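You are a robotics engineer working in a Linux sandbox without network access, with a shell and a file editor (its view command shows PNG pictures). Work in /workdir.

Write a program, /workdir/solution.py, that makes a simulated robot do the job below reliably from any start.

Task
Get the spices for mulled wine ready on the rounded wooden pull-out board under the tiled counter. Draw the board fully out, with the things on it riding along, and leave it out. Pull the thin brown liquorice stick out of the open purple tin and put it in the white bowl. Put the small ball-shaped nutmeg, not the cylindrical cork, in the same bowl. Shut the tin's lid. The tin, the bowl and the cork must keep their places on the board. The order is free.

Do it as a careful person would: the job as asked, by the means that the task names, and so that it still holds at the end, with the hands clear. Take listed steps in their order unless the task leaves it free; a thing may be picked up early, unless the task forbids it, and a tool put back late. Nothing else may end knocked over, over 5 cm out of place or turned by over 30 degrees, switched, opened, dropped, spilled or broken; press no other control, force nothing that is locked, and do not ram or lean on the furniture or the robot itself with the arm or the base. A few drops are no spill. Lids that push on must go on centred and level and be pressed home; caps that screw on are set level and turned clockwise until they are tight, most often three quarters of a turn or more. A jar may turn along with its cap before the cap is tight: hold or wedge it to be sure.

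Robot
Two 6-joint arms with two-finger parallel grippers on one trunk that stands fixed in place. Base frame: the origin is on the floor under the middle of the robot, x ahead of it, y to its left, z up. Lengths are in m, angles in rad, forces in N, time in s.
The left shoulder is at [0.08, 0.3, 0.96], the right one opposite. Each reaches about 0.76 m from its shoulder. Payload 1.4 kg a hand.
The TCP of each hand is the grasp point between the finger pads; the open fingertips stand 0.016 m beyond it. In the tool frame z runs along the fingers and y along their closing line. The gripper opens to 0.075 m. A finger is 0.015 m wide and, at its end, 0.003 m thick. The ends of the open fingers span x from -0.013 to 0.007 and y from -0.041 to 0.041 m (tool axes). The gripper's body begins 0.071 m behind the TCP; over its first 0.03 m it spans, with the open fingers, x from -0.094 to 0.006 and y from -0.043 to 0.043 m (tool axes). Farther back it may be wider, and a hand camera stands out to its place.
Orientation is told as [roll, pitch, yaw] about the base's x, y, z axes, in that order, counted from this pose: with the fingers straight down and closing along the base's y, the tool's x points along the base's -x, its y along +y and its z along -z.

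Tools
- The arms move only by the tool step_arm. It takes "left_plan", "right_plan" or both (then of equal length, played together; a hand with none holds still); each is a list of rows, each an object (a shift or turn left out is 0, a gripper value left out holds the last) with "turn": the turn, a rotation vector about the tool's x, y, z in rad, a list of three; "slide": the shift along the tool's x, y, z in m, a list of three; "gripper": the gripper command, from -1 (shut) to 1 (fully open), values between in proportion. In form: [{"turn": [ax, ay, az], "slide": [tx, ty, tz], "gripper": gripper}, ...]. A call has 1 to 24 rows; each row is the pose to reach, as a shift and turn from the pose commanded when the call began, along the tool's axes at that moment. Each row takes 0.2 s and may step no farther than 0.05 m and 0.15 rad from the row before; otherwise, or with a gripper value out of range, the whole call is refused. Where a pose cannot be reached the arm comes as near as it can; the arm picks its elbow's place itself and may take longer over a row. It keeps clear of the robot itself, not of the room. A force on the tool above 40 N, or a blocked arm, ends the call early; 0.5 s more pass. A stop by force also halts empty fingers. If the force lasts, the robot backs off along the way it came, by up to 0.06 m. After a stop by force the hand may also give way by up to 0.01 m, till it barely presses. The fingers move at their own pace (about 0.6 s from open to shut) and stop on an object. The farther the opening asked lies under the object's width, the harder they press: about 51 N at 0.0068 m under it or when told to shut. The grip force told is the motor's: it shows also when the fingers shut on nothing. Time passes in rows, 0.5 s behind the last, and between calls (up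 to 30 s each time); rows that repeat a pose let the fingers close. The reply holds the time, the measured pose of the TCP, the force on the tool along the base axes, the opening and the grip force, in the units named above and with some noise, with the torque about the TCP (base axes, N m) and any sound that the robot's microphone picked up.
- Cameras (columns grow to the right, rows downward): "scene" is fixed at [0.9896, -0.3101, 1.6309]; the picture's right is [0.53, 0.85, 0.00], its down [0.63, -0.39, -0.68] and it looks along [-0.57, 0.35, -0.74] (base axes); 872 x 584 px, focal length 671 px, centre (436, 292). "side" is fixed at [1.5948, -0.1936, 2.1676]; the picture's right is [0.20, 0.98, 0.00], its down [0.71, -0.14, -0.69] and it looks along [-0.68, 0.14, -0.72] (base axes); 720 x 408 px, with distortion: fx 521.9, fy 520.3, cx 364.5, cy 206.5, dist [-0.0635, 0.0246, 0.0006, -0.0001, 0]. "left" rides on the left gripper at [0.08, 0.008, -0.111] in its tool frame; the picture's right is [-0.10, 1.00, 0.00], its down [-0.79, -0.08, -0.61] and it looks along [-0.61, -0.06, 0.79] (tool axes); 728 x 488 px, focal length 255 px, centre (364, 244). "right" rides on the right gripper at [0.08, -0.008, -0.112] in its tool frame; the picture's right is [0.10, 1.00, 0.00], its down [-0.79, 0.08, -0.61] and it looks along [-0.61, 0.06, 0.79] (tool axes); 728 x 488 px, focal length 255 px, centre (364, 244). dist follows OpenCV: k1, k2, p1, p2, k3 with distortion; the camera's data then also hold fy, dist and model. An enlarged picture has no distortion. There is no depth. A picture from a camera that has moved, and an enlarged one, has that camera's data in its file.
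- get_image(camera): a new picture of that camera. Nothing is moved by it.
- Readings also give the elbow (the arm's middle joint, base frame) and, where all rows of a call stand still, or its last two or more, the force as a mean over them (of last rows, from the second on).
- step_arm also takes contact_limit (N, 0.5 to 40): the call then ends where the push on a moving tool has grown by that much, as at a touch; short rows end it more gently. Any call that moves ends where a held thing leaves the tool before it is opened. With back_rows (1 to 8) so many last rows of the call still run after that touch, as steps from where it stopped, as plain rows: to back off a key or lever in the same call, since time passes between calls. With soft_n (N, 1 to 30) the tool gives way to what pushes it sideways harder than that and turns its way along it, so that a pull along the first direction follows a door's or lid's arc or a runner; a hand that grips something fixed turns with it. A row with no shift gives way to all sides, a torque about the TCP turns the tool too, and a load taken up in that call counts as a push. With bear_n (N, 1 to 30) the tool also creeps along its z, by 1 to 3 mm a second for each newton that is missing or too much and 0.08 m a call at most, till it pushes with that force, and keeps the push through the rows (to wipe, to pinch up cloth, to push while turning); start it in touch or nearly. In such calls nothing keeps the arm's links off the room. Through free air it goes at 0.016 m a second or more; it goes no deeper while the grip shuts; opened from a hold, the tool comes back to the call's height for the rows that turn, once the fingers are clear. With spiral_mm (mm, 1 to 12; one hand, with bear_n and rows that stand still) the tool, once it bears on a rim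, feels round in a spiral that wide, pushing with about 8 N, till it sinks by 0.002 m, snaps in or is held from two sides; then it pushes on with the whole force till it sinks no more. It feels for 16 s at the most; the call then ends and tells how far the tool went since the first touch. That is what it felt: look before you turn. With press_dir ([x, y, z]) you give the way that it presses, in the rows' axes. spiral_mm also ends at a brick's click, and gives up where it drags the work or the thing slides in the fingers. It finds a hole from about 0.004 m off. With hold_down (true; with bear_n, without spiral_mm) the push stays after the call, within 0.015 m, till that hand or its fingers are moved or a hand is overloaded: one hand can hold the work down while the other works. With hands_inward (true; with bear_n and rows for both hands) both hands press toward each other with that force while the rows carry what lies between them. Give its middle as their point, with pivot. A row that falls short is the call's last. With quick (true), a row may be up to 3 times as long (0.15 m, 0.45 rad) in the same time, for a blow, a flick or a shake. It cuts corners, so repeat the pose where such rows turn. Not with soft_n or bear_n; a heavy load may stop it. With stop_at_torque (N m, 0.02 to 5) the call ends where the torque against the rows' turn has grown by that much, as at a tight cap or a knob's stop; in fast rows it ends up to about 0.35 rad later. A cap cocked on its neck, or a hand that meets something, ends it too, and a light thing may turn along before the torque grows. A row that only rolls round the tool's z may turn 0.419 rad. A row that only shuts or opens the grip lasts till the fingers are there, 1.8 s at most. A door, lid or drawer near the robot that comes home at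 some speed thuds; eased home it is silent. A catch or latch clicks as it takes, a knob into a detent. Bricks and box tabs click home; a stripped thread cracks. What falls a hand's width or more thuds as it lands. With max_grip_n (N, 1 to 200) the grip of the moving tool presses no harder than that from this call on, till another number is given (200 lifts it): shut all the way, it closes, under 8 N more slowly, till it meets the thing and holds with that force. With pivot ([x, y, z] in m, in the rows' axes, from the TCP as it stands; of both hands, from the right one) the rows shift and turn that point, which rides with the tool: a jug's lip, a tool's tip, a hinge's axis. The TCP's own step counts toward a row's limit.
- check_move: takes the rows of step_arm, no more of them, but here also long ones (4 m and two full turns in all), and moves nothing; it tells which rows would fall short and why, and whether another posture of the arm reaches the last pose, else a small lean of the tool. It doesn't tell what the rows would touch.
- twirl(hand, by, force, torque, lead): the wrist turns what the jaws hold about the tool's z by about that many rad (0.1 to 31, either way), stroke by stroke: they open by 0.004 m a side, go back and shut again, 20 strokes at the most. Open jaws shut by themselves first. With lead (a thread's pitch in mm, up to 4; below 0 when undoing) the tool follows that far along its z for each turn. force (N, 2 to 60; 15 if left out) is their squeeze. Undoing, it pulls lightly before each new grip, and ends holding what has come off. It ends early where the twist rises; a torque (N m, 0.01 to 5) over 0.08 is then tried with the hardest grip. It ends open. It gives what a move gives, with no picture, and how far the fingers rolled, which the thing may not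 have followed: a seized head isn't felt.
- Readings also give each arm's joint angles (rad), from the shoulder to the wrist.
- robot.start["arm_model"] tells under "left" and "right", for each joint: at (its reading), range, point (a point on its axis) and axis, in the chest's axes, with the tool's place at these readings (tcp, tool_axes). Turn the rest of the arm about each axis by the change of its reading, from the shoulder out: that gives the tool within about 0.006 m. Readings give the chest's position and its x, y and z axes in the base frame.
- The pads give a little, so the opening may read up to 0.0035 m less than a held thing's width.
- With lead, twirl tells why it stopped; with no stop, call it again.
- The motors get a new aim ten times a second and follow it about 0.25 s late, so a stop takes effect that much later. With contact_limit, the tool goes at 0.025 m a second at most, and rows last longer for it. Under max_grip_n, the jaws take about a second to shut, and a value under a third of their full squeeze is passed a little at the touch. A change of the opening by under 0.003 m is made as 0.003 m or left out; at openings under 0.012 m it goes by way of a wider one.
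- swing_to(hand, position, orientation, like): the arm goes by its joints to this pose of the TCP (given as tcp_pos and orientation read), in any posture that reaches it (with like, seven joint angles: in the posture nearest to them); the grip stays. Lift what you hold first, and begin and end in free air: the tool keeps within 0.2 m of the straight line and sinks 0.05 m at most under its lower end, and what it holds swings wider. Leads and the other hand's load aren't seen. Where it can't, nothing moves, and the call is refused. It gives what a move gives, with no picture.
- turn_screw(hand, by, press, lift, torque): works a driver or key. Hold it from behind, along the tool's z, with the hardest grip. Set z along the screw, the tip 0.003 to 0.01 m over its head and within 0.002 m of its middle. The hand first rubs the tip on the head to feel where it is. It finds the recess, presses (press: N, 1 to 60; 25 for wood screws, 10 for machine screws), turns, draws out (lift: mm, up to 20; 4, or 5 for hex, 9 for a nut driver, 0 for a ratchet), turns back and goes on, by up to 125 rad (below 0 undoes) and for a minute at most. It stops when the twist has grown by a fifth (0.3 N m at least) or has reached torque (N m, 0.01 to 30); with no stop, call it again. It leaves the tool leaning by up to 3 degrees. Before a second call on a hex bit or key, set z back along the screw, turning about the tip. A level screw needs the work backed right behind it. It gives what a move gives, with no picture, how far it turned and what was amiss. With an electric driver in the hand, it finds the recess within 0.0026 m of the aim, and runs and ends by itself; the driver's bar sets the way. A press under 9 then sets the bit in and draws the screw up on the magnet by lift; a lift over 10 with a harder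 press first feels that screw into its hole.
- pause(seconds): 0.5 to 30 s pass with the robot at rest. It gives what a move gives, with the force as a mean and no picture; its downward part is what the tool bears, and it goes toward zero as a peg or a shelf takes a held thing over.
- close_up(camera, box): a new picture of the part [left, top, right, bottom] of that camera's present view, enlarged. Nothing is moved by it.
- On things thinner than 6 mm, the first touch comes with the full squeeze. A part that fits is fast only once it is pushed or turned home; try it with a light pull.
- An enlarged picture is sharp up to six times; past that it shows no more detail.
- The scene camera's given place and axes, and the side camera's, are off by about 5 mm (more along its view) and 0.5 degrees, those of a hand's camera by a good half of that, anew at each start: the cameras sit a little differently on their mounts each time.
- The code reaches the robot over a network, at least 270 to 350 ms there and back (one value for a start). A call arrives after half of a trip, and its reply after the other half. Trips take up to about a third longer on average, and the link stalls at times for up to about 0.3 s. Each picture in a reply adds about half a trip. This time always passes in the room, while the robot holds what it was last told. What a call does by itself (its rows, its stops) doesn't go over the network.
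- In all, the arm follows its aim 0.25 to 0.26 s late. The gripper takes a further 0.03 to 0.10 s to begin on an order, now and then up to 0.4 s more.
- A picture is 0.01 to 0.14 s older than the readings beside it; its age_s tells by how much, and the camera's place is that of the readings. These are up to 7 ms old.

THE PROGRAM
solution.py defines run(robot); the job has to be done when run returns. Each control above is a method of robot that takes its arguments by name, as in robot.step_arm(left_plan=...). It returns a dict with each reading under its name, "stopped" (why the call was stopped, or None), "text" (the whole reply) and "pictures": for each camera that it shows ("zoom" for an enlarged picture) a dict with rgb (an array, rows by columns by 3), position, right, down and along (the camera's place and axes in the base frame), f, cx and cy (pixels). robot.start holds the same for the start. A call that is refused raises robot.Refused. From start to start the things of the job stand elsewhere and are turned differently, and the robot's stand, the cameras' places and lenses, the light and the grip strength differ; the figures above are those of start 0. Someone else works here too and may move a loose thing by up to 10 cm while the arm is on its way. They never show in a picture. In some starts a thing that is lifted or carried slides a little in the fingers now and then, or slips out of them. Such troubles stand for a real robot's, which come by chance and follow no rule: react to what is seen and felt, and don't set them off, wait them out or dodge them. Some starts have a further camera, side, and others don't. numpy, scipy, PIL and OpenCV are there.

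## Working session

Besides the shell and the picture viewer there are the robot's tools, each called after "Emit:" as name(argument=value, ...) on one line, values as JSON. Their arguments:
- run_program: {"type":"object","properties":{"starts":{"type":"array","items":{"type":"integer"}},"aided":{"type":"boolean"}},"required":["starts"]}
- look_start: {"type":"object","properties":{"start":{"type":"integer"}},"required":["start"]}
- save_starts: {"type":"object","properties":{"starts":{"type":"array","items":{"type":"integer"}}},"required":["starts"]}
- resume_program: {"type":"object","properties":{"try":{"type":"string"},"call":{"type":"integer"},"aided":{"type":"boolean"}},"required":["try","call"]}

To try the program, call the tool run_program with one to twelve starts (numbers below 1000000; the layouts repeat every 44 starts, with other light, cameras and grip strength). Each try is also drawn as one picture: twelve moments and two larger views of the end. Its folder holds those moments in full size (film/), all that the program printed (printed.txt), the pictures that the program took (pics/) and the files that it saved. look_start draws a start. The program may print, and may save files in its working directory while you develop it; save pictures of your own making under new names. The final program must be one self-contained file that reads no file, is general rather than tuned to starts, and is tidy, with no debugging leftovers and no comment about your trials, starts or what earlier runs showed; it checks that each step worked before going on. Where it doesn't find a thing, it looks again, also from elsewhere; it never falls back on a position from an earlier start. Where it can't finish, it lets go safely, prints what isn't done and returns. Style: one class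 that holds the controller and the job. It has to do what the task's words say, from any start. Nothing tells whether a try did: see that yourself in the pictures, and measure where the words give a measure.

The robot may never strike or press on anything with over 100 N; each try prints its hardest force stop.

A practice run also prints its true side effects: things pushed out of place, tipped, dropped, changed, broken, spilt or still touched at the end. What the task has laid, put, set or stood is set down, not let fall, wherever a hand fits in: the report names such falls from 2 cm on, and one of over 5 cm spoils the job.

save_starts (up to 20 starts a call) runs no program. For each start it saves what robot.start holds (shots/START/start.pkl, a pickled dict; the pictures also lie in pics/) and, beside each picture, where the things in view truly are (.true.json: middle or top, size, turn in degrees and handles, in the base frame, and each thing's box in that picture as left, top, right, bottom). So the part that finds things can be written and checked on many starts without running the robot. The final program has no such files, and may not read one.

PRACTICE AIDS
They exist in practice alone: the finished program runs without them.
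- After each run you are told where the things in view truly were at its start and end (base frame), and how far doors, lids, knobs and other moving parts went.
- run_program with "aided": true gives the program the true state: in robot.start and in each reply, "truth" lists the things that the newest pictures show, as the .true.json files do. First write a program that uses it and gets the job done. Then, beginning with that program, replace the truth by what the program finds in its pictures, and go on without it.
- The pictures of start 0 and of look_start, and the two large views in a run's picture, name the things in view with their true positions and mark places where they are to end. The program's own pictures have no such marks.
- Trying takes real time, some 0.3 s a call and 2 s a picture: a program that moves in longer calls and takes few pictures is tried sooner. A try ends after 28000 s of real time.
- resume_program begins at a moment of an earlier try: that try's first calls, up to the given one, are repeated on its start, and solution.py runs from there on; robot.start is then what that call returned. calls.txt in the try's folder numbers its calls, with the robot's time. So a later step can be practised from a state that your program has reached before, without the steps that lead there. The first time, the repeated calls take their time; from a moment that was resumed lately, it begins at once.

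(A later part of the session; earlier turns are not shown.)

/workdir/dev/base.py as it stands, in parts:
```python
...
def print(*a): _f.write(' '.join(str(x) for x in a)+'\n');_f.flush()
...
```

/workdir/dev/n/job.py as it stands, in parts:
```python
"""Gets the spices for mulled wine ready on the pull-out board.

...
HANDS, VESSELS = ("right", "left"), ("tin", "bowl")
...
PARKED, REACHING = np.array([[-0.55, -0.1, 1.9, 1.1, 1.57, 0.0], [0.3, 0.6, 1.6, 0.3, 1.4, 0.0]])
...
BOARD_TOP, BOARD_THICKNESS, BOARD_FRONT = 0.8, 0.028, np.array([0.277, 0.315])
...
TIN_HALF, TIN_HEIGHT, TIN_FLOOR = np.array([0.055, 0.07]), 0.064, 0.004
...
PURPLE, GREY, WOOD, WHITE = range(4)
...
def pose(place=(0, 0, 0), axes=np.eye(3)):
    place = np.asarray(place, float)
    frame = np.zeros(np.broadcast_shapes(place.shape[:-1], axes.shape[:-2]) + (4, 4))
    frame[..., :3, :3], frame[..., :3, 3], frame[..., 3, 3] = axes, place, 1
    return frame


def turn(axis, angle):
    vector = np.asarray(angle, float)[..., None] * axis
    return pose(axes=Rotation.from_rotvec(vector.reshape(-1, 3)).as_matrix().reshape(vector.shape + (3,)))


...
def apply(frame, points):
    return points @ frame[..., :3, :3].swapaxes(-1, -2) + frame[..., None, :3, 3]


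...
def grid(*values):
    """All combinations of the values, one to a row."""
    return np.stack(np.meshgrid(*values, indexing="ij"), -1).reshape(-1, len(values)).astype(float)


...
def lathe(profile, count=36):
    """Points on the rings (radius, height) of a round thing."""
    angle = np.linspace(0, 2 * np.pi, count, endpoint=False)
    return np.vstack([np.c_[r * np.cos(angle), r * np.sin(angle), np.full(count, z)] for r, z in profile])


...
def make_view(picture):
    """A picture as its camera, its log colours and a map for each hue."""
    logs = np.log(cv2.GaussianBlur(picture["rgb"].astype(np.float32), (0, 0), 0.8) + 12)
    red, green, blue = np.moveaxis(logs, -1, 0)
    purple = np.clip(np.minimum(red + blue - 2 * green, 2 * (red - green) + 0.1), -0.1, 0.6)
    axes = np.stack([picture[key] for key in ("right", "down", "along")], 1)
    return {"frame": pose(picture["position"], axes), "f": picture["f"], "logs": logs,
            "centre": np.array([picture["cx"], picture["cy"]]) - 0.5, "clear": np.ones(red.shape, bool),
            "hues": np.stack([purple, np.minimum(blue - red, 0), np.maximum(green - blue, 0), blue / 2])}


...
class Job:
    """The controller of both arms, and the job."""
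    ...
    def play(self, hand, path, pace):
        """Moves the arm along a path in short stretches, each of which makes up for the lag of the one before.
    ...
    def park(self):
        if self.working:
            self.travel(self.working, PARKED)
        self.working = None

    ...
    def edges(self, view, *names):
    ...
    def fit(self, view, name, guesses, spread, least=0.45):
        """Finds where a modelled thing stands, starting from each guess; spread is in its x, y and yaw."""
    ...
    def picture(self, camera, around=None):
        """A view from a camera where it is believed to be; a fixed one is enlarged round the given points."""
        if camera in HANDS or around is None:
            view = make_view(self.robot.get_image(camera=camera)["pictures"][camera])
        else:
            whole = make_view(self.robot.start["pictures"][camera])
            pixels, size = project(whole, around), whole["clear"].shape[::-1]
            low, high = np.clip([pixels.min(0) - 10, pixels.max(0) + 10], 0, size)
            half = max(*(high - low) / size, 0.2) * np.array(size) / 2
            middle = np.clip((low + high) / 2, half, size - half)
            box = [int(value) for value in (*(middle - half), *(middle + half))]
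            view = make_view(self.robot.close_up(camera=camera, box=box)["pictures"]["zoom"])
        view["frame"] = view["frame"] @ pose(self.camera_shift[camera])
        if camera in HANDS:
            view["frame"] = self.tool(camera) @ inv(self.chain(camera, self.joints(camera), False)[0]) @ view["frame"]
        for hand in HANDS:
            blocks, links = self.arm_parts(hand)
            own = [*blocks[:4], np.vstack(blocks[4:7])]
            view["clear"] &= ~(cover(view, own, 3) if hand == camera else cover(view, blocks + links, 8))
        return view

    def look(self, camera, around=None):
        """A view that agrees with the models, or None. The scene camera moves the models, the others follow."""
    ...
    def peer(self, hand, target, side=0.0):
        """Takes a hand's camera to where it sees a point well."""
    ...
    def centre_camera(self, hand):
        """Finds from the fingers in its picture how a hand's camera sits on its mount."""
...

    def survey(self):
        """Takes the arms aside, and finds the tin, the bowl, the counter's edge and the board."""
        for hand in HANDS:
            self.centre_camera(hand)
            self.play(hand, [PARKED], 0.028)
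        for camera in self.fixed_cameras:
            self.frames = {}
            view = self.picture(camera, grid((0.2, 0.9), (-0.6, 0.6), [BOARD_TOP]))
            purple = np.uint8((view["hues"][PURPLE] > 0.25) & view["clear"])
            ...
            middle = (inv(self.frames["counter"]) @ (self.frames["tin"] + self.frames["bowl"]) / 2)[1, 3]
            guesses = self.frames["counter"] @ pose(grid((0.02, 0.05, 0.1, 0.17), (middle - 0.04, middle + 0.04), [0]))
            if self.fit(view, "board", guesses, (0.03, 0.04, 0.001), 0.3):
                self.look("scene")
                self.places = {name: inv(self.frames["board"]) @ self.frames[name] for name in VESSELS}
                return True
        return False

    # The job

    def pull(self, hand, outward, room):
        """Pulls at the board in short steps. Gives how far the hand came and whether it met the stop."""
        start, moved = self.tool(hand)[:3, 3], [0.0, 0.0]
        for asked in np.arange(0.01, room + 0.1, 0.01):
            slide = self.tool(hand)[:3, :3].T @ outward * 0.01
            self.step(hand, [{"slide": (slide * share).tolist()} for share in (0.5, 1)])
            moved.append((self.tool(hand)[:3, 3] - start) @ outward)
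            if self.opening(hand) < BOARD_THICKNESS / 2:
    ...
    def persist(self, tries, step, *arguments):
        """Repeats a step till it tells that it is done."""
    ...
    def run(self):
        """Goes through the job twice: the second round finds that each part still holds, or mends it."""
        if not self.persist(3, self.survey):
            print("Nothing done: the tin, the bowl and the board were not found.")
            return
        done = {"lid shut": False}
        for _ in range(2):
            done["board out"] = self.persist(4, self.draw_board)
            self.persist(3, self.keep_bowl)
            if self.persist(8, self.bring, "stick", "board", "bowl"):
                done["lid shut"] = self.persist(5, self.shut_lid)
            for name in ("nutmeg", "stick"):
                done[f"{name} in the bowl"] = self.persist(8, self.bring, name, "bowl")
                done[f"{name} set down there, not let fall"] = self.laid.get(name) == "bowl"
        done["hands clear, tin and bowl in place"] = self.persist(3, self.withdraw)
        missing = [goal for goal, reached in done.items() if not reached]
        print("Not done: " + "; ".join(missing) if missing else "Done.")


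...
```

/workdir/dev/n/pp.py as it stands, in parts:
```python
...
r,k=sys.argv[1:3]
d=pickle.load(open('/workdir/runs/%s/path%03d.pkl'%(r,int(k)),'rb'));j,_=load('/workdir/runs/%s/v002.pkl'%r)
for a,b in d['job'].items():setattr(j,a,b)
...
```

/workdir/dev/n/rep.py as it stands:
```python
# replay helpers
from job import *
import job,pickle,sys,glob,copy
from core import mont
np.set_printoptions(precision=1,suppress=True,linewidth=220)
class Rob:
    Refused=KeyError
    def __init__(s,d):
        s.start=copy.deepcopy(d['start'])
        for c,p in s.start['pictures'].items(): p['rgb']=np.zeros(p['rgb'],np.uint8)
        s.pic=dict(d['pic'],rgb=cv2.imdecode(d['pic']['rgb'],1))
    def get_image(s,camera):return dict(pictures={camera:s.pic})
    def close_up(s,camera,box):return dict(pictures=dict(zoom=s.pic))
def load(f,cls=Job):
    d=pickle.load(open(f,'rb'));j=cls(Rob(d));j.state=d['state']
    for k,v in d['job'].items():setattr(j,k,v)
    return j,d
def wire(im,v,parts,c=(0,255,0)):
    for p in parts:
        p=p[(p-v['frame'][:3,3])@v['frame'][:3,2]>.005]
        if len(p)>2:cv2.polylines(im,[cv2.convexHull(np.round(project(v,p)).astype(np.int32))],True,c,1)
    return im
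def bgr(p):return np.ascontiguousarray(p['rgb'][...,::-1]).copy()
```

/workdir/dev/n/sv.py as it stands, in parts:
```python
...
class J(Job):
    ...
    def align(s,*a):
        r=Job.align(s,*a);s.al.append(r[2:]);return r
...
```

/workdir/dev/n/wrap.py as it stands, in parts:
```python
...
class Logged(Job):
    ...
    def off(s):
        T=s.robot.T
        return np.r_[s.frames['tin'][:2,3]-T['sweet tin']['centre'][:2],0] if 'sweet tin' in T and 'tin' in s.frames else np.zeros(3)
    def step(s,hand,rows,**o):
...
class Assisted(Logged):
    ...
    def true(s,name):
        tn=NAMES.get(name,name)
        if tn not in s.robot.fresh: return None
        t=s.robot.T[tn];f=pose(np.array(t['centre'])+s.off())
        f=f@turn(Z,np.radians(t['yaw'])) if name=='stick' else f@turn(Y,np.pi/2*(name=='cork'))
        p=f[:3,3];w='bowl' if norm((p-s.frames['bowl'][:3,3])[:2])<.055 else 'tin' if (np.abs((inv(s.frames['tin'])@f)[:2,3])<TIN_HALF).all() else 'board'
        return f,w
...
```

View /workdir/dev/a.png

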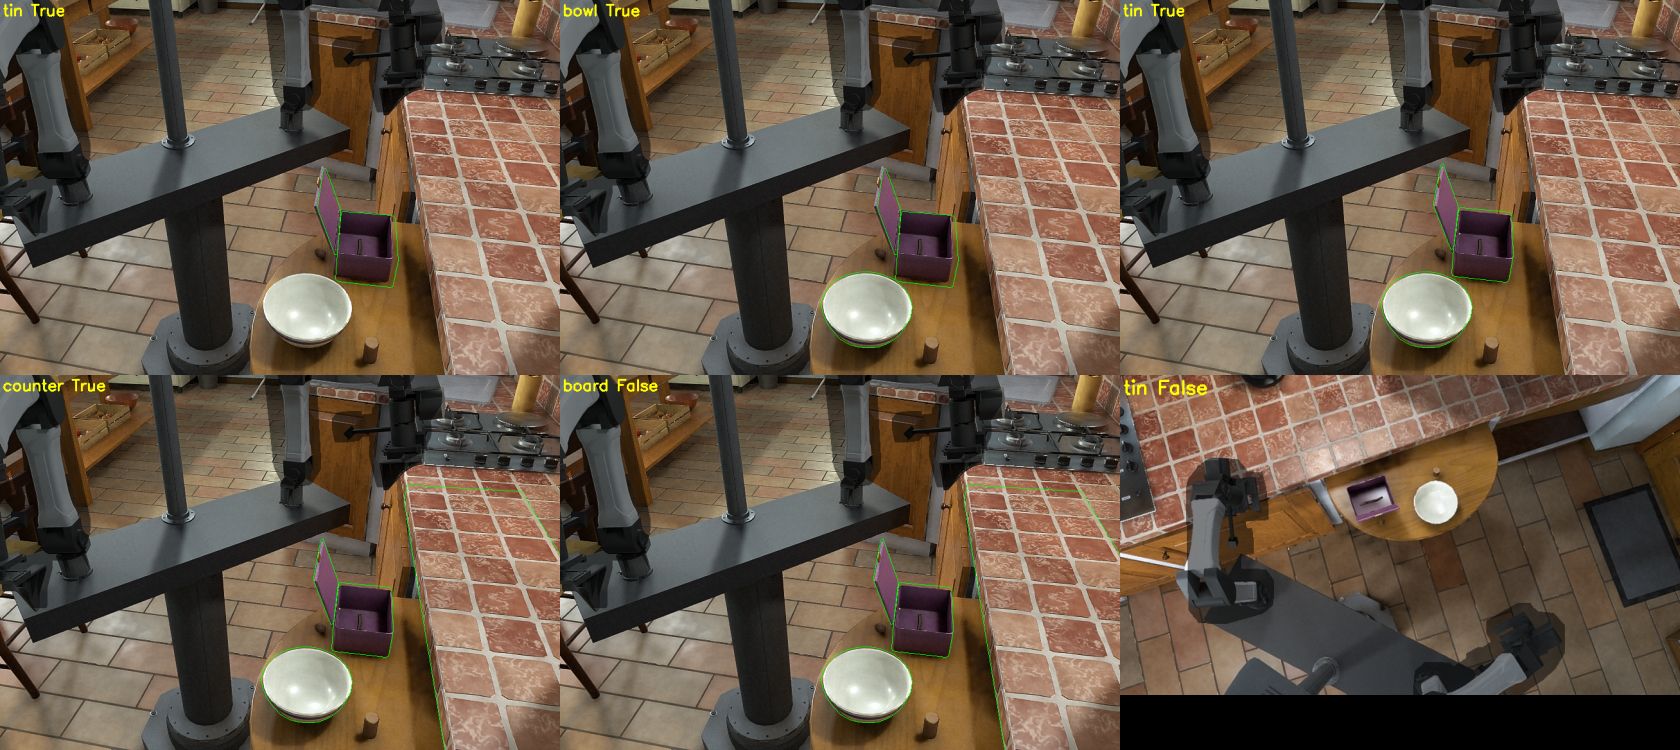

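View /workdir/runs/053_start43/pics/003_zoom.png

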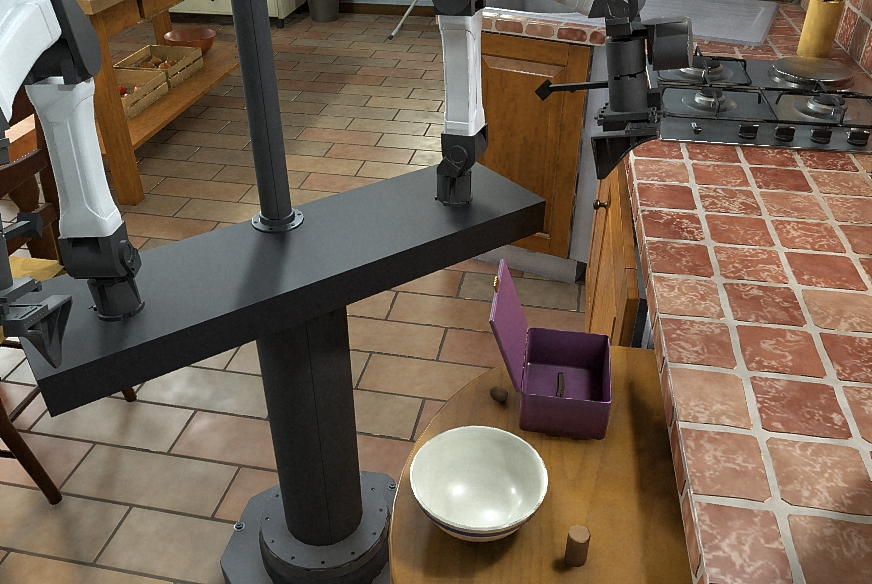

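```bash
cd /workdir/dev/n; cat > sv2.py <<'E'
# board and counter fits of the logged surveys against the truth
from rep import *
np.set_printoptions(precision=0,suppress=True,linewidth=220)
seen=set();rows=[]
for r in sorted(sum((glob.glob('/workdir/runs/'+p) for p in ('052_*','04[45]_*','03[0-4]_*')),[]),reverse=True):
    n=int(r.split('start')[1])
    if n%44 in seen:continue
    try:j,d=load(r+'/v002.pkl')
    except Exception:continue
    if 'board' not in j.frames:continue
    seen.add(n%44);T=d['T']
    tf=pose([*T['sweet tin']['centre'][:2],.8])@turn(Z,np.radians(-135))
    b=apply(inv(tf),np.array([[*T['pull-out board']['centre'][:2],.8]]))[0]
    fb=(inv(j.frames['tin'])@j.frames['board'])[:3,3]
    mid=(inv(j.frames['counter'])@(j.frames['tin']+j.frames['bowl'])/2)[1,3]
    cb=(inv(j.frames['counter'])@j.frames['board'])[:3,3]
    j2,d1=load(r+'/v001.pkl');v=j2.picture('scene',d1['around']);j2.frames=j.frames
    e=j2.edges(v,'board');tw=np.array([[*j.frames['board'][:3,0],0,0,0],[*j.frames['board'][:3,1],0,0,0]])
    a=j2.align(v,e,tw,np.eye(2)*.003**2)
    print(n%44,'fit-true',(fb-b)[:2]*1e3,'board in counter x %.0f, y-middle %.0f'%(cb[0]*1e3,(cb[1]-mid)*1e3),'tin x %.0f'%(1e3*(inv(j.frames['counter'])@j.frames['tin'])[0,3]),'hits',*a[2:])
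E
OMP_NUM_THREADS=1 python3 sv2.py | sort -n; python3 - <<'E'
import pickle,numpy as np,json
for n in range(44):
    s=pickle.load(open('/workdir/shots/%d/start.pkl'%n,'rb'));T={}
    for c in s['pictures']:
        t=json.load(open('/workdir/shots/%d/pics/000_%s.true.json'%(n,c)));t=t['things'] if isinstance(t,dict) else t
        for x in t:T[x['name']]=x
    R=np.array([[-1,-1],[1,-1]])/2**.5;b=np.array(T['pull-out board']['centre'][:2])
    tin,bowl=[R@(np.array(T[k]['centre'][:2])-b) for k in('sweet tin','soup bowl')]
    print(n,'tin',(tin*1e3).round(),'bowl',(bowl*1e3).round(),'mid y %.0f'%((tin+bowl)[1]*500),'side' in s['pictures'],np.round(s['pictures']['scene']['position'],2))
E
```

```text
0 fit-true [106.   0.] board in counter x 49, y-middle 38 tin x 133 hits 57 69
1 fit-true [107.   1.] board in counter x 45, y-middle 7 tin x 132 hits 70 78
2 fit-true [105.  -2.] board in counter x 55, y-middle 79 tin x 139 hits 60 71
3 fit-true [108.   3.] board in counter x 33, y-middle 18 tin x 89 hits 64 73
4 fit-true [109.  -2.] board in counter x 36, y-middle -21 tin x 123 hits 95 110
5 fit-true [107.   9.] board in counter x 27, y-middle 74 tin x 116 hits 42 60
6 fit-true [109.  -4.] board in counter x 36, y-middle -30 tin x 122 hits 65 70
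7 fit-true [109.  10.] board in counter x 38, y-middle 84 tin x 119 hits 33 60
8 fit-true [109.  -2.] board in counter x 34, y-middle -41 tin x 122 hits 87 99
10 fit-true [103.   2.] board in counter x 34, y-middle 56 tin x 121 hits 55 67
11 fit-true [111.  -1.] board in counter x 54, y-middle 10 tin x 135 hits 50 78
12 fit-true [106.   3.] board in counter x 50, y-middle 101 tin x 132 hits 47 60
13 fit-true [108.   0.] board in counter x 48, y-middle -16 tin x 134 hits 59 78
14 fit-true [105.   3.] board in counter x 47, y-middle 20 tin x 136 hits 75 80
15 fit-true [105.  -2.] board in counter x 35, y-middle 50 tin x 154 hits 56 68
16 fit-true [107.   2.] board in counter x 43, y-middle 123 tin x 127 hits 44 60
17 fit-true [109.  -4.] board in counter x 49, y-middle 45 tin x 170 hits 52 63
18 fit-true [114.   4.] board in counter x 37, y-middle 17 tin x 78 hits 68 85
19 fit-true [109.   2.] board in counter x 35, y-middle 6 tin x 119 hits 63 78
20 fit-true [109.   7.] board in counter x 31, y-middle 4 tin x 82 hits 53 78
21 fit-true [108.   0.] board in counter x 33, y-middle -31 tin x 121 hits 78 108
22 fit-true [107.   0.] board in counter x 46, y-middle 12 tin x 133 hits 79 81
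23 fit-true [107.  -2.] board in counter x 35, y-middle -21 tin x 125 hits 93 93
24 fit-true [111.  -2.] board in counter x 36, y-middle 51 tin x 118 hits 27 60
25 fit-true [111.  10.] board in counter x 38, y-middle 101 tin x 120 hits 53 60
26 fit-true [105.  -7.] board in counter x 30, y-middle -4 tin x 120 hits 80 94
27 fit-true [108.  -2.] board in counter x 30, y-middle -50 tin x 118 hits 60 99
28 fit-true [106.  -1.] board in counter x 35, y-middle 98 tin x 119 hits 54 66
29 fit-true [109.  -2.] board in counter x 36, y-middle -48 tin x 124 hits 96 97
30 fit-true [109.   9.] board in counter x 31, y-middle 101 tin x 116 hits 35 60
31 fit-true [110.  -1.] board in counter x 38, y-middle -39 tin x 123 hits 68 86
0 tin [ 197. -147.] bowl [284.  82.] mid y -33 True [ 0.99 -0.31  1.63]
1 tin [197. -69.] bowl [286.  70.] mid y 0 True [ 1.12 -0.25  1.58]
2 tin [ 197. -168.] bowl [297.  16.] mid y -76 True [ 1.07 -0.1   1.63]
3 tin [ 167. -113.] bowl [281.  91.] mid y -11 True [ 0.64 -0.49  1.72]
4 tin [197. -48.] bowl [286.  92.] mid y 22 True [ 0.83 -0.96  1.66]
5 tin [ 197. -160.] bowl [287.  30.] mid y -65 True [ 0.88 -0.42  1.65]
6 tin [196. -40.] bowl [286. 100.] mid y 30 True [ 1.1  -0.55  1.91]
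7 tin [ 197. -194.] bowl [298.  53.] mid y -70 True [ 1.2  -0.19  1.56]
8 tin [197. -30.] bowl [287. 110.] mid y 40 True [ 0.91 -0.34  1.68]
9 tin [ 196. -173.] bowl [297.  24.] mid y -75 True [ 1.08 -0.24  1.6 ]
10 tin [ 197. -140.] bowl [295.  45.] mid y -48 True [0.09 0.4  1.67]
11 tin [196. -77.] bowl [286.  63.] mid y -7 True [ 1.32 -0.5   1.68]
12 tin [ 197. -192.] bowl [301.   7.] mid y -93 True [ 1.   -0.16  1.7 ]
13 tin [197. -61.] bowl [282. 104.] mid y 22 True [ 1.12 -0.45  1.42]
14 tin [197. -82.] bowl [286.  57.] mid y -12 True [ 0.96 -0.44  1.59]
15 tin [ 231. -113.] bowl [320.  27.] mid y -43 True [ 0.87 -0.47  1.59]
16 tin [ 197. -200.] bowl [316. -30.] mid y -115 True [ 1.21 -0.41  1.86]
17 tin [ 234. -112.] bowl [323.  28.] mid y -42 True [ 1.25 -0.65  1.69]
18 tin [ 155. -112.] bowl [278.  88.] mid y -12 True [0.37 0.53 1.63]
19 tin [196. -70.] bowl [286.  70.] mid y 0 True [ 1.17 -0.43  1.93]
20 tin [ 162. -112.] bowl [264. 122.] mid y 5 True [ 0.92 -0.25  1.72]
21 tin [197. -34.] bowl [286. 105.] mid y 36 True [ 0.97 -0.22  1.72]
22 tin [197. -78.] bowl [287.  62.] mid y -8 True [0.1  0.46 1.63]
23 tin [197. -49.] bowl [286.  91.] mid y 21 True [ 1.05 -0.38  1.61]
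24 tin [ 197. -144.] bowl [289.  40.] mid y -52 True [ 0.93 -0.49  1.55]
25 tin [ 197. -180.] bowl [296.  -1.] mid y -91 True [ 1.15 -0.23  2.02]
26 tin [197. -65.] bowl [286.  76.] mid y 5 True [0.21 0.53 1.67]
27 tin [196. -21.] bowl [286. 120.] mid y 49 True [ 0.9  -0.43  1.67]
28 tin [ 197. -164.] bowl [287. -24.] mid y -94 True [ 0.93 -0.4   1.59]
29 tin [197. -21.] bowl [286. 119.] mid y 49 True [ 1.06 -0.51  1.96]
30 tin [ 197. -181.] bowl [284.   1.] mid y -90 True [ 1.2  -0.17  1.52]
31 tin [196. -30.] bowl [286. 110.] mid y 40 True [ 0.96 -0.59  1.5 ]
32 tin [197. -44.] bowl [286.  97.] mid y 27 True [ 0.89 -0.49  1.64]
33 tin [197. -51.] bowl [286.  88.] mid y 19 True [ 1.09 -0.18  1.65]
34 tin [ 196. -146.] bowl [292.  76.] mid y -35 True [ 0.69 -0.47  1.72]
35 tin [ 196. -197.] bowl [310. -30.] mid y -114 True [ 1.11 -0.03  1.62]
36 tin [ 150. -113.] bowl [232.  88.] mid y -13 True [ 1.1  -0.36  1.53]
37 tin [ 197. -184.] bowl [300.  51.] mid y -66 True [ 1.1  -0.43  1.42]
38 tin [197. -83.] bowl [288.  88.] mid y 2 True [ 1.14 -0.2   1.53]
39 tin [ 150. -113.] bowl [311.   8.] mid y -52 True [0.62 0.53 1.73]
40 tin [ 197. -151.] bowl [288.  47.] mid y -52 True [0.12 0.46 1.65]
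41 tin [ 197. -201.] bowl [278.  28.] mid y -87 True [ 1.11 -0.18  1.63]
42 tin [ 138. -114.] bowl [258.  76.] mid y -19 True [ 0.88 -0.13  1.71]
43 tin [ 197. -182.] bowl [288.  22.] mid y -80 True [ 1.05 -0.45  1.48]
```

```bash
cd /workdir/dev/n; python3 - <<'E'
s=open('job.py').read()
a=s.index('    def survey(self):');b=s.index('    # The job\n')
s=s[:a]+'''    def find_vessels(self, camera):
        """Finds the tin by its colour, and the bowl round it."""
        self.frames = {}
        view = self.picture(camera, grid((0.2, 0.9), (-0.6, 0.6), [BOARD_TOP]))
        purple = np.uint8((view["hues"][PURPLE] > 0.25) & view["clear"])
        _, _, sizes, centres = cv2.connectedComponentsWithStats(purple)
        if len(sizes) < 2:
            return False
        eye = view["frame"][:3, 3]
        ray = view["frame"][:3, :3] @ np.append(centres[1 + sizes[1:, -1].argmax()] - view["centre"], view["f"])
        middle = eye + ray * (BOARD_TOP + 0.06 - eye[2]) / ray[2] - 0.06 * Z
        view = self.picture(camera, middle + lathe([(0.35, 0)]))
        around = pose(middle) @ turn(Z, np.arange(18) * np.pi / 9)
        return (self.fit(view, "tin", around @ pose(-0.02 * X), (0.02, 0.02, 0.2))
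                and self.fit(view, "bowl", around @ pose(0.22 * X), (0.06, 0.06, 0.001))
                and self.fit(view, "tin", [self.frames["tin"]] * 3, (0.01, 0.01, 0.1)))

    def find_furniture(self, view, name):
        """Finds the counter's edge behind the tin, or the board's edge before the vessels."""
        if name == "counter":
            guesses = self.frames["tin"] @ pose(np.outer([-0.08, -0.12, -0.16], X))
            return self.fit(view, name, guesses, (0.03, 0.001, 0.02), 0.25)
        middle = (inv(self.frames["counter"]) @ (self.frames["tin"] + self.frames["bowl"]) / 2)[1, 3]
        guesses = self.frames["counter"] @ pose(grid((0.04, 0.1, 0.16), middle + np.linspace(-0.15, 0.15, 7), [0]))
        return self.fit(view, name, guesses, (0.03, 0.03, 0.001), 0.4)

    def survey(self):
        """Takes the arms aside and finds the vessels, then the furniture: from afar or, failing that, from close by.

        Till the counter is found, the arms reckon with its edge right behind the tin.
        """
        for hand in HANDS:
            self.play(hand, [PARKED], 0.028)
        if not any(self.find_vessels(camera) for camera in self.fixed_cameras):
            return False
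        tin, middle = self.frames["tin"], (self.frames["tin"] + self.frames["bowl"])[:3, 3] / 2
        self.frames.update(counter=tin @ pose(-TIN_HALF[0] * X), board=pose(middle, tin[:3, :3]) @ pose(-0.1 * X))
        missing = ["counter", "board"]
        for camera, side in [*product(self.fixed_cameras, [0.0]), *product(HANDS, (0.0, 0.6, -0.6))]:
            if camera in HANDS:
                self.peer(camera, middle + 0.08 * Z, side)
            view = self.look(camera, middle + lathe([(0.4, 0)]))
            while view and view.get("matched", True) and self.find_furniture(view, missing[0]):
                missing.pop(0)
                if not missing:
                    self.places = {name: inv(self.frames["board"]) @ self.frames[name] for name in VESSELS}
                    return True
        self.park()
        return False

'''+s[b:]
old='''        if not self.persist(3, self.survey):
'''
assert s.count(old)==1
s=s.replace(old,'''        for hand in HANDS:
            self.centre_camera(hand)
'''+old)
open('job.py','w').write(s)
E
awk 'length>120' job.py
cat > exs.py <<'E'
# practice only: the survey alone, and the furniture from each camera against the truth
from wrap import *
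class S(Logged):
    skip=()
    def true_board(s):
        T=s.robot.T;tf=pose([*T['sweet tin']['centre'][:2],.8])@turn(Z,np.radians(-135))
        return apply(inv(tf),np.array([[*T['pull-out board']['centre'][:2],.8]]))[0]+[.108,0,0]
    def align(s,*a):
        r=Logged.align(s,*a);s.all.append(r[2:]);return r
    all=[]
    def picture(s,camera,around=None):
        s.cam=camera;return Logged.picture(s,camera,around)
    def find_vessels(s,c):
        r=Job.find_vessels(s,c);s.out.append('V%s:%s'%(c,'%.0f'%(1e3*norm(s.off())) if r else 'NO'));return r
    def find_furniture(s,view,name):
        keep=dict(s.frames);s.all=[];r=Job.find_furniture(s,view,name);h=max(s.all)
        tf=pose(s.frames['tin'][:3,3])@turn(Z,np.radians(-135));p=(inv(tf)@s.frames[name])[:3,3]
        e=('%.0f'%(p[0]*1e3) if name=='counter' else '%.0f,%.0f'%tuple((p-s.true_board())[:2]*1e3)) if r else 'NO'
        s.out.append('%s:%s(%d/%d)'%(s.cam[:2]+'.'+name[0],e,*h))
        if name=='counter' and s.cam not in ('left',):
            r2=S.find_furniture(s,view,'board') if r else None
        elif name=='counter' and r:S.find_furniture(s,view,'board')
        if name=='counter':s.frames=keep
        return False
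def run(robot):
    j=S(robot);j.out=[]
    for h in HANDS:j.centre_camera(h)
    try:j.survey()
    except RuntimeError as e:j.out.append(str(e))
    j.find_vessels('side') if 'side' in j.fixed_cameras else None
    builtins.print(*j.out)
E
cat > /workdir/solution.py <<'E'
import sys; sys.path.insert(0, '/workdir/dev/n')
from exs import run
E
```

```text
(no output)
```

Emit:
run_program(starts=[43,87,24,30,7,18], aided=true)

```text
start 43: the program ran to its end; ended at 64 s after 31 calls; force stops 0; side effects: none; picture: runs/055_start43/film.png
truly, at the start (base frame, m): pull-out board middle [0.799, 0.144, 0.786], slid to 0.05 (shut 0.0, open 0.2); liquorice root middle [0.528, 0.13, 0.809], turned -45.0 degrees; soup bowl middle [0.611, -0.075, 0.83], turned -44.0 degrees; nutmeg middle [0.479, 0.064, 0.809], turned -141.0 degrees; sweet tin lid middle [0.476, 0.079, 0.918], turned to 110.0 degrees (shut 0.0, open 110.0); sweet tin middle [0.531, 0.134, 0.832], turned 135.0 degrees; cork middle [0.722, -0.029, 0.821], turned -45.0 degrees
truly, at the end (base frame, m): pull-out board middle [0.799, 0.144, 0.786], slid to 0.05 (shut 0.0, open 0.2); liquorice root middle [0.528, 0.13, 0.809], turned -45.0 degrees; soup bowl middle [0.611, -0.075, 0.83], turned -44.0 degrees; nutmeg middle [0.479, 0.064, 0.809], turned -141.0 degrees; sweet tin lid middle [0.476, 0.079, 0.918], turned to 110.0 degrees (shut 0.0, open 110.0); spark button middle [0.191, 0.806, 0.916], slid to -0.0 (shut 0.0, open 0.004); sweet tin middle [0.531, 0.134, 0.832], turned 135.0 degrees; small burner knob middle [0.259, 0.874, 0.917], turned to 0.0 degrees (shut 0.0, open 160.0)
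truly, parts that move: pull-out board slides from 0 (shut) to 200 (open) mm: 50 at the start, 50 to 50 on the way, 50 at the end; sweet tin lid turns from 0 (shut) to 110 (open) degrees: 110 at the start, 110 to 110 on the way, 110 at the end; spark button slides from 0 (shut) to 4 (open) mm: -0 at the start, -0 to -0 on the way, -0 at the end; small burner knob turns from 0 (shut) to 160 (open) degrees: 0 at the start, 0 to 0 on the way, 0 at the end
Vscene:19 sc.c:-116(95/112) sc.b:NO(20/78) si.c:-127(60/85) si.b:2,-4(82/86) ri.c:-188(89/109) ri.b:5,-0(46/62) ri.c:-71(83/94) ri.b:NO(21/76) ri.c:-180(122/149) ri.b:6,0(40/60) le.c:-117(2388/2576) le.b:-4,-4(38/67) le.c:-92(434/449) le.b:1,-2(45/60) le.c:-124(1184/1219) le.b:NO(10/70) Vside:19

start 87: the program ran to its end; ended at 67 s after 31 calls; force stops 0; side effects: none; picture: runs/055_start87/film.png
truly, at the start (base frame, m): pull-out board middle [0.799, 0.144, 0.786], slid to 0.05 (shut 0.0, open 0.2); liquorice root middle [0.528, 0.13, 0.809], turned -45.0 degrees; soup bowl middle [0.611, -0.075, 0.83], turned -44.0 degrees; nutmeg middle [0.479, 0.064, 0.809], turned -141.0 degrees; sweet tin lid middle [0.476, 0.079, 0.918], turned to 110.0 degrees (shut 0.0, open 110.0); sweet tin middle [0.531, 0.134, 0.832], turned 135.0 degrees; cork middle [0.722, -0.029, 0.821], turned -45.0 degrees
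truly, at the end (base frame, m): pull-out board middle [0.799, 0.144, 0.786], slid to 0.05 (shut 0.0, open 0.2); liquorice root middle [0.528, 0.13, 0.809], turned -45.0 degrees; soup bowl middle [0.611, -0.075, 0.83], turned -44.0 degrees; nutmeg middle [0.479, 0.064, 0.809], turned -141.0 degrees; sweet tin lid middle [0.476, 0.079, 0.918], turned to 110.0 degrees (shut 0.0, open 110.0); spark button middle [0.191, 0.806, 0.916], slid to -0.0 (shut 0.0, open 0.004); sweet tin middle [0.531, 0.134, 0.832], turned 135.0 degrees; small burner knob middle [0.259, 0.874, 0.917], turned to 0.0 degrees (shut 0.0, open 160.0)
truly, parts that move: pull-out board slides from 0 (shut) to 200 (open) mm: 50 at the start, 50 to 50 on the way, 50 at the end; sweet tin lid turns from 0 (shut) to 110 (open) degrees: 110 at the start, 110 to 110 on the way, 110 at the end; spark button slides from 0 (shut) to 4 (open) mm: -0 at the start, -0 to -0 on the way, -0 at the end; small burner knob turns from 0 (shut) to 160 (open) degrees: 0 at the start, 0 to 0 on the way, 0 at the end
Vscene:9 sc.c:-124(104/113) sc.b:1,11(52/94) si.c:-117(67/67) si.b:2,3(57/84) ri.c:-200(96/116) ri.b:5,-6(51/65) ri.c:-78(77/95) ri.b:NO(18/74) ri.c:-196(145/174) ri.b:4,-5(52/61) le.c:-119(2573/2714) le.b:-3,-8(43/69) le.c:-192(164/189) le.b:2,1(53/60) le.c:-124(1233/1237) le.b:NO(13/60) Vside:9

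start 24: the program ran to its end; ended at 68 s after 31 calls; force stops 0; side effects: none; picture: runs/055_start24/film.png
truly, at the start (base frame, m): pull-out board middle [0.834, 0.179, 0.786], slid to 0.05 (shut 0.0, open 0.2); liquorice root middle [0.59, 0.139, 0.809], turned -45.0 degrees; soup bowl middle [0.658, -0.054, 0.83], turned 37.0 degrees; nutmeg middle [0.534, 0.082, 0.809], turned -97.0 degrees; sweet tin lid middle [0.538, 0.087, 0.918], turned to 110.0 degrees (shut 0.0, open 110.0); sweet tin middle [0.593, 0.142, 0.832], turned 135.0 degrees
truly, at the end (base frame, m): pull-out board middle [0.834, 0.179, 0.786], slid to 0.05 (shut 0.0, open 0.2); liquorice root middle [0.59, 0.139, 0.809], turned -45.0 degrees; soup bowl middle [0.658, -0.054, 0.83], turned 37.0 degrees; nutmeg middle [0.534, 0.082, 0.809], turned -97.0 degrees; sweet tin lid middle [0.538, 0.087, 0.918], turned to 110.0 degrees (shut 0.0, open 110.0); spark button middle [0.226, 0.841, 0.916], slid to -0.0 (shut 0.0, open 0.004)
truly, parts that move: pull-out board slides from 0 (shut) to 200 (open) mm: 50 at the start, 50 to 50 on the way, 50 at the end; sweet tin lid turns from 0 (shut) to 110 (open) degrees: 110 at the start, 110 to 110 on the way, 110 at the end; spark button slides from 0 (shut) to 4 (open) mm: -0 at the start, -0 to -0 on the way, -0 at the end
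Vscene:18 sc.c:-118(118/146) sc.b:-4,1(64/87) si.c:-127(58/87) si.b:-1,-1(92/99) ri.c:-96(77/113) ri.b:4,-6(54/68) ri.c:-62(77/91) ri.b:NO(18/73) ri.c:-80(912/1171) ri.b:2,-3(39/60) le.c:-109(2292/2998) le.b:-3,-12(46/65) le.c:-111(55/150) le.b:-0,-7(44/60) le.c:-120(1458/1746) le.b:2,2(42/60) Vside:17

start 30: the program ran to its end; ended at 67 s after 30 calls; force stops 0; side effects: none; picture: runs/055_start30/film.png
truly, at the start (base frame, m): pull-out board middle [0.869, 0.215, 0.786], slid to 0.05 (shut 0.0, open 0.2); liquorice root middle [0.599, 0.2, 0.809], turned -45.0 degrees; soup bowl middle [0.669, 0.014, 0.83], turned -55.0 degrees; nutmeg middle [0.57, 0.089, 0.809], turned 72.0 degrees; sweet tin lid middle [0.548, 0.149, 0.918], turned to 110.0 degrees (shut 0.0, open 110.0); sweet tin middle [0.602, 0.204, 0.832], turned 135.0 degrees
truly, at the end (base frame, m): pull-out board middle [0.869, 0.215, 0.786], slid to 0.05 (shut 0.0, open 0.2); liquorice root middle [0.599, 0.2, 0.809], turned -45.0 degrees; soup bowl middle [0.669, 0.014, 0.83], turned -55.0 degrees; nutmeg middle [0.57, 0.089, 0.809], turned 72.0 degrees; sweet tin lid middle [0.548, 0.149, 0.918], turned to 110.0 degrees (shut 0.0, open 110.0); sweet tin middle [0.602, 0.204, 0.832], turned 135.0 degrees; spark button middle [0.262, 0.877, 0.916], slid to -0.0 (shut 0.0, open 0.004)
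truly, parts that move: pull-out board slides from 0 (shut) to 200 (open) mm: 50 at the start, 50 to 50 on the way, 50 at the end; sweet tin lid turns from 0 (shut) to 110 (open) degrees: 110 at the start, 110 to 110 on the way, 110 at the end; spark button slides from 0 (shut) to 4 (open) mm: -0 at the start, -0 to -0 on the way, -0 at the end
Vscene:10 sc.c:-117(121/121) sc.b:-5,16(53/99) si.c:-121(73/82) si.b:-4,1(58/78) ri.c:-77(74/89) ri.b:3,-4(49/71) ri.c:-57(90/105) ri.b:NO(6/60) ri.c:-233(66/82) ri.b:3,-5(47/60) le.c:-112(203/216) le.b:-3,-3(64/74) le.c:-84(67/115) le.b:1,-3(54/67) le.c:-120(1690/1895) le.b:-3,-8(49/69) Vside:11

start 7: the program ran to its end; ended at 71 s after 32 calls; force stops 0; side effects: none; picture: runs/055_start7/film.png
truly, at the start (base frame, m): pull-out board middle [0.905, 0.179, 0.786], slid to 0.05 (shut 0.0, open 0.2); liquorice root middle [0.625, 0.174, 0.809], turned -45.0 degrees; soup bowl middle [0.732, -0.069, 0.83], turned 46.0 degrees; nutmeg middle [0.556, 0.094, 0.809], turned 109.0 degrees; sweet tin lid middle [0.574, 0.123, 0.918], turned to 110.0 degrees (shut 0.0, open 110.0); sweet tin middle [0.629, 0.177, 0.832], turned 135.0 degrees
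truly, at the end (base frame, m): pull-out board middle [0.905, 0.179, 0.786], slid to 0.05 (shut 0.0, open 0.2); liquorice root middle [0.625, 0.174, 0.809], turned -45.0 degrees; soup bowl middle [0.732, -0.069, 0.83], turned 46.0 degrees; nutmeg middle [0.556, 0.094, 0.809], turned 109.0 degrees; sweet tin lid middle [0.574, 0.123, 0.918], turned to 110.0 degrees (shut 0.0, open 110.0); spark button middle [0.297, 0.841, 0.916], slid to -0.0 (shut 0.0, open 0.004)
truly, parts that move: pull-out board slides from 0 (shut) to 200 (open) mm: 50 at the start, 50 to 50 on the way, 50 at the end; sweet tin lid turns from 0 (shut) to 110 (open) degrees: 110 at the start, 110 to 110 on the way, 110 at the end; spark button slides from 0 (shut) to 4 (open) mm: -0 at the start, -0 to -0 on the way, -0 at the end
Vscene:10 sc.c:-116(123/124) sc.b:0,8(49/88) si.c:-119(70/81) si.b:-1,-0(72/98) ri.c:-74(58/72) ri.b:3,-5(42/60) ri.c:-12(51/87) ri.b:NO(6/60) ri.c:-70(78/117) ri.b:4,-4(29/60) le.c:-106(143/163) le.b:-0,-10(33/60) le.c:-236(91/125) le.b:NO(22/60) le.c:-119(1420/1545) le.b:-0,-10(43/60) Vside:12

start 18: the program ran to its end; ended at 72 s after 33 calls; force stops 0; side effects: none; picture: runs/055_start18/film.png
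truly, at the start (base frame, m): pull-out board middle [0.905, 0.038, 0.786], slid to 0.05 (shut 0.0, open 0.2); liquorice root middle [0.712, 0.005, 0.809], turned -45.0 degrees; soup bowl middle [0.771, -0.221, 0.83], turned 158.0 degrees; nutmeg middle [0.642, -0.038, 0.809], turned -29.0 degrees; sweet tin lid middle [0.661, -0.046, 0.918], turned to 110.0 degrees (shut 0.0, open 110.0); spark button middle [0.297, 0.7, 0.916], slid to -0.0 (shut 0.0, open 0.004); sweet tin middle [0.716, 0.008, 0.832], turned 135.0 degrees; fridge door middle [0.339, 0.474, 0.481], turned to 0.0 degrees (shut 0.0, open 100.0)
truly, at the end (base frame, m): pull-out board middle [0.905, 0.038, 0.786], slid to 0.05 (shut 0.0, open 0.2); liquorice root middle [0.712, 0.005, 0.809], turned -45.0 degrees; soup bowl middle [0.771, -0.221, 0.83], turned 158.0 degrees; nutmeg middle [0.642, -0.038, 0.809], turned -29.0 degrees; sweet tin lid middle [0.661, -0.046, 0.918], turned to 110.0 degrees (shut 0.0, open 110.0); spark button middle [0.297, 0.7, 0.916], slid to -0.0 (shut 0.0, open 0.004); small burner knob middle [0.365, 0.768, 0.917], turned to 0.0 degrees (shut 0.0, open 160.0); big burner knob middle [0.414, 0.817, 0.917], turned to 0.0 degrees (shut 0.0, open 160.0)
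truly, parts that move: pull-out board slides from 0 (shut) to 200 (open) mm: 50 at the start, 50 to 50 on the way, 50 at the end; sweet tin lid turns from 0 (shut) to 110 (open) degrees: 110 at the start, 110 to 110 on the way, 110 at the end; spark button slides from 0 (shut) to 4 (open) mm: -0 at the start, -0 to -0 on the way, -0 at the end; fridge door turns from 0 (shut) to 100 (open) degrees: 0 at the start, 0 to 0 on the way, 0 at the end; small burner knob turns from 0 (shut) to 160 (open) degrees: 0 at the start, 0 to 0 on the way, 0 at the end; big burner knob turns from 0 (shut) to 160 (open) degrees: 0 at the start, 0 to 0 on the way, 0 at the end
Vscene:16 sc.c:-71(72/75) sc.b:-4,-5(106/130) si.c:-96(75/81) si.b:-3,1(72/76) ri.c:-168(62/82) ri.b:-5,-3(45/60) ri.c:8(39/69) ri.b:NO(5/60) ri.c:-37(70/226) ri.b:NO(18/60) le.c:-129(112/154) le.b:NO(22/60) le.c:-187(207/279) le.b:NO(13/60) le.c:-101(681/844) le.b:-9,-19(36/60) Vside:19
```

```bash
cd /workdir/dev/n; python3 - <<'E'
s=open('job.py').read()
a=s.index('    def find_furniture(self');b=s.index('    # The job\n')
s=s[:a]+'''    def find_counter(self, camera):
        """Finds the counter's edge behind the tin."""
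        view = self.look(camera, apply(self.frames["tin"], lathe([(0.4, 0)])))
        guesses = self.frames["tin"] @ pose(np.outer([-0.08, -0.12, -0.16], X))
        return view is not None and self.fit(view, "counter", guesses, (0.03, 0.001, 0.02), 0.25)

    def find_board(self, camera, side=0.0):
        """Finds the board's edge round the vessels. Till then the arms reckon with a board that is well out."""
        middle = (self.frames["tin"] + self.frames["bowl"])[:3, 3] / 2
        across = apply(inv(self.frames["counter"]), middle)[0, 1] + np.linspace(-0.15, 0.15, 7)
        guesses = self.frames["counter"] @ pose(grid((0.04, 0.1, 0.16), across, [0]))
        self.frames["board"] = guesses[len(guesses) // 2]
        if camera in HANDS:
            self.peer(camera, middle + 0.08 * Z, side)
        view = self.look(camera, middle + lathe([(0.4, 0)]))
        return view is not None and view["matched"] and self.fit(view, "board", guesses, (0.03, 0.03, 0.001), 0.5)

    def survey(self):
        """Takes the arms aside, and finds the vessels, the counter and the board, each with any camera that can."""
        self.park()
        for hand in HANDS:
            self.play(hand, [PARKED], 0.028)
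        if not all(any(map(find, self.fixed_cameras)) for find in (self.find_vessels, self.find_counter)):
            return False
        found = any(map(self.find_board, self.fixed_cameras)) or any(
            self.find_board(hand, side) for side in (0.0, -0.6, 0.6) for hand in HANDS)
        self.park()
        self.look("scene")
        self.places = {name: inv(self.frames["board"]) @ self.frames[name] for name in VESSELS}
        return found

'''+s[b:]
old='''    return {"frame": pose(picture["position"], axes), "f": picture["f"], "logs": logs,
'''
assert s.count(old)==1
s=s.replace(old,'''    return {"frame": pose(picture["position"], axes), "f": picture["f"], "logs": logs, "matched": True,
''')
old='print("Nothing done: the tin, the bowl and the board were not found.")'
assert s.count(old)==1
s=s.replace(old,'print("Nothing done: the tin, the bowl, the counter or the board was not found.")')
open('job.py','w').write(s)
E
awk 'length>120' job.py; cp job.py job_v12.py
cat > exs.py <<'E'
# practice only: the survey alone, and each find from each camera against the truth
from wrap import *
class S(Logged):
    all=[]
    def align(s,*a):
        r=Logged.align(s,*a);s.all.append(r[2:]);return r
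    def fit(s,*a):
        s.all=[];return Job.fit(s,*a)
    def rel(s,name):return (inv(pose(s.frames['tin'][:3,3])@turn(Z,np.radians(-135)))@s.frames[name])[:3,3]
    def true_board(s):
        T=s.robot.T;tf=pose([*T['sweet tin']['centre'][:2],.8])@turn(Z,np.radians(-135))
        return apply(inv(tf),np.array([[*T['pull-out board']['centre'][:2],.8]]))[0]+[.108,0,0]
    def find_vessels(s,c):
        r=Job.find_vessels(s,c);T=s.robot.T
        s.out.append('V%s:%s'%(c[:2],'%.0f/%.0f'%(1e3*norm(s.off()),1e3*norm(s.frames['bowl'][:2,3]-T['soup bowl']['centre'][:2]-s.off()[:2])) if r else 'NO'));return r
    def find_counter(s,c):
        r=Job.find_counter(s,c);s.out.append('C%s:%s(%d/%d)'%(c[:2],'%.0f'%(1e3*(s.true_board()-s.rel('counter'))[0]) if r else 'NO',*max(s.all)));return r
    def find_board(s,c,side=0.):
        r=Job.find_board(s,c,side);s.out.append('B%s:%s(%d/%d)'%(c[:2],'%.0f,%.0f'%tuple((s.rel('board')-s.true_board())[:2]*1e3) if r else 'NO',*max(s.all)));return r
def run(robot):
    j=S(robot);j.out=[]
    for h in HANDS:j.centre_camera(h)
    ok=j.survey();j.out.append('|')
    if ok:
        keep=dict(j.frames)
        j.find_counter('side');j.frames=dict(keep);j.find_board('side');j.frames=dict(keep);j.find_board('right');j.park()
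    j.find_vessels('side')
    builtins.print(ok,*j.out)
E
```

```text
(no output)
```

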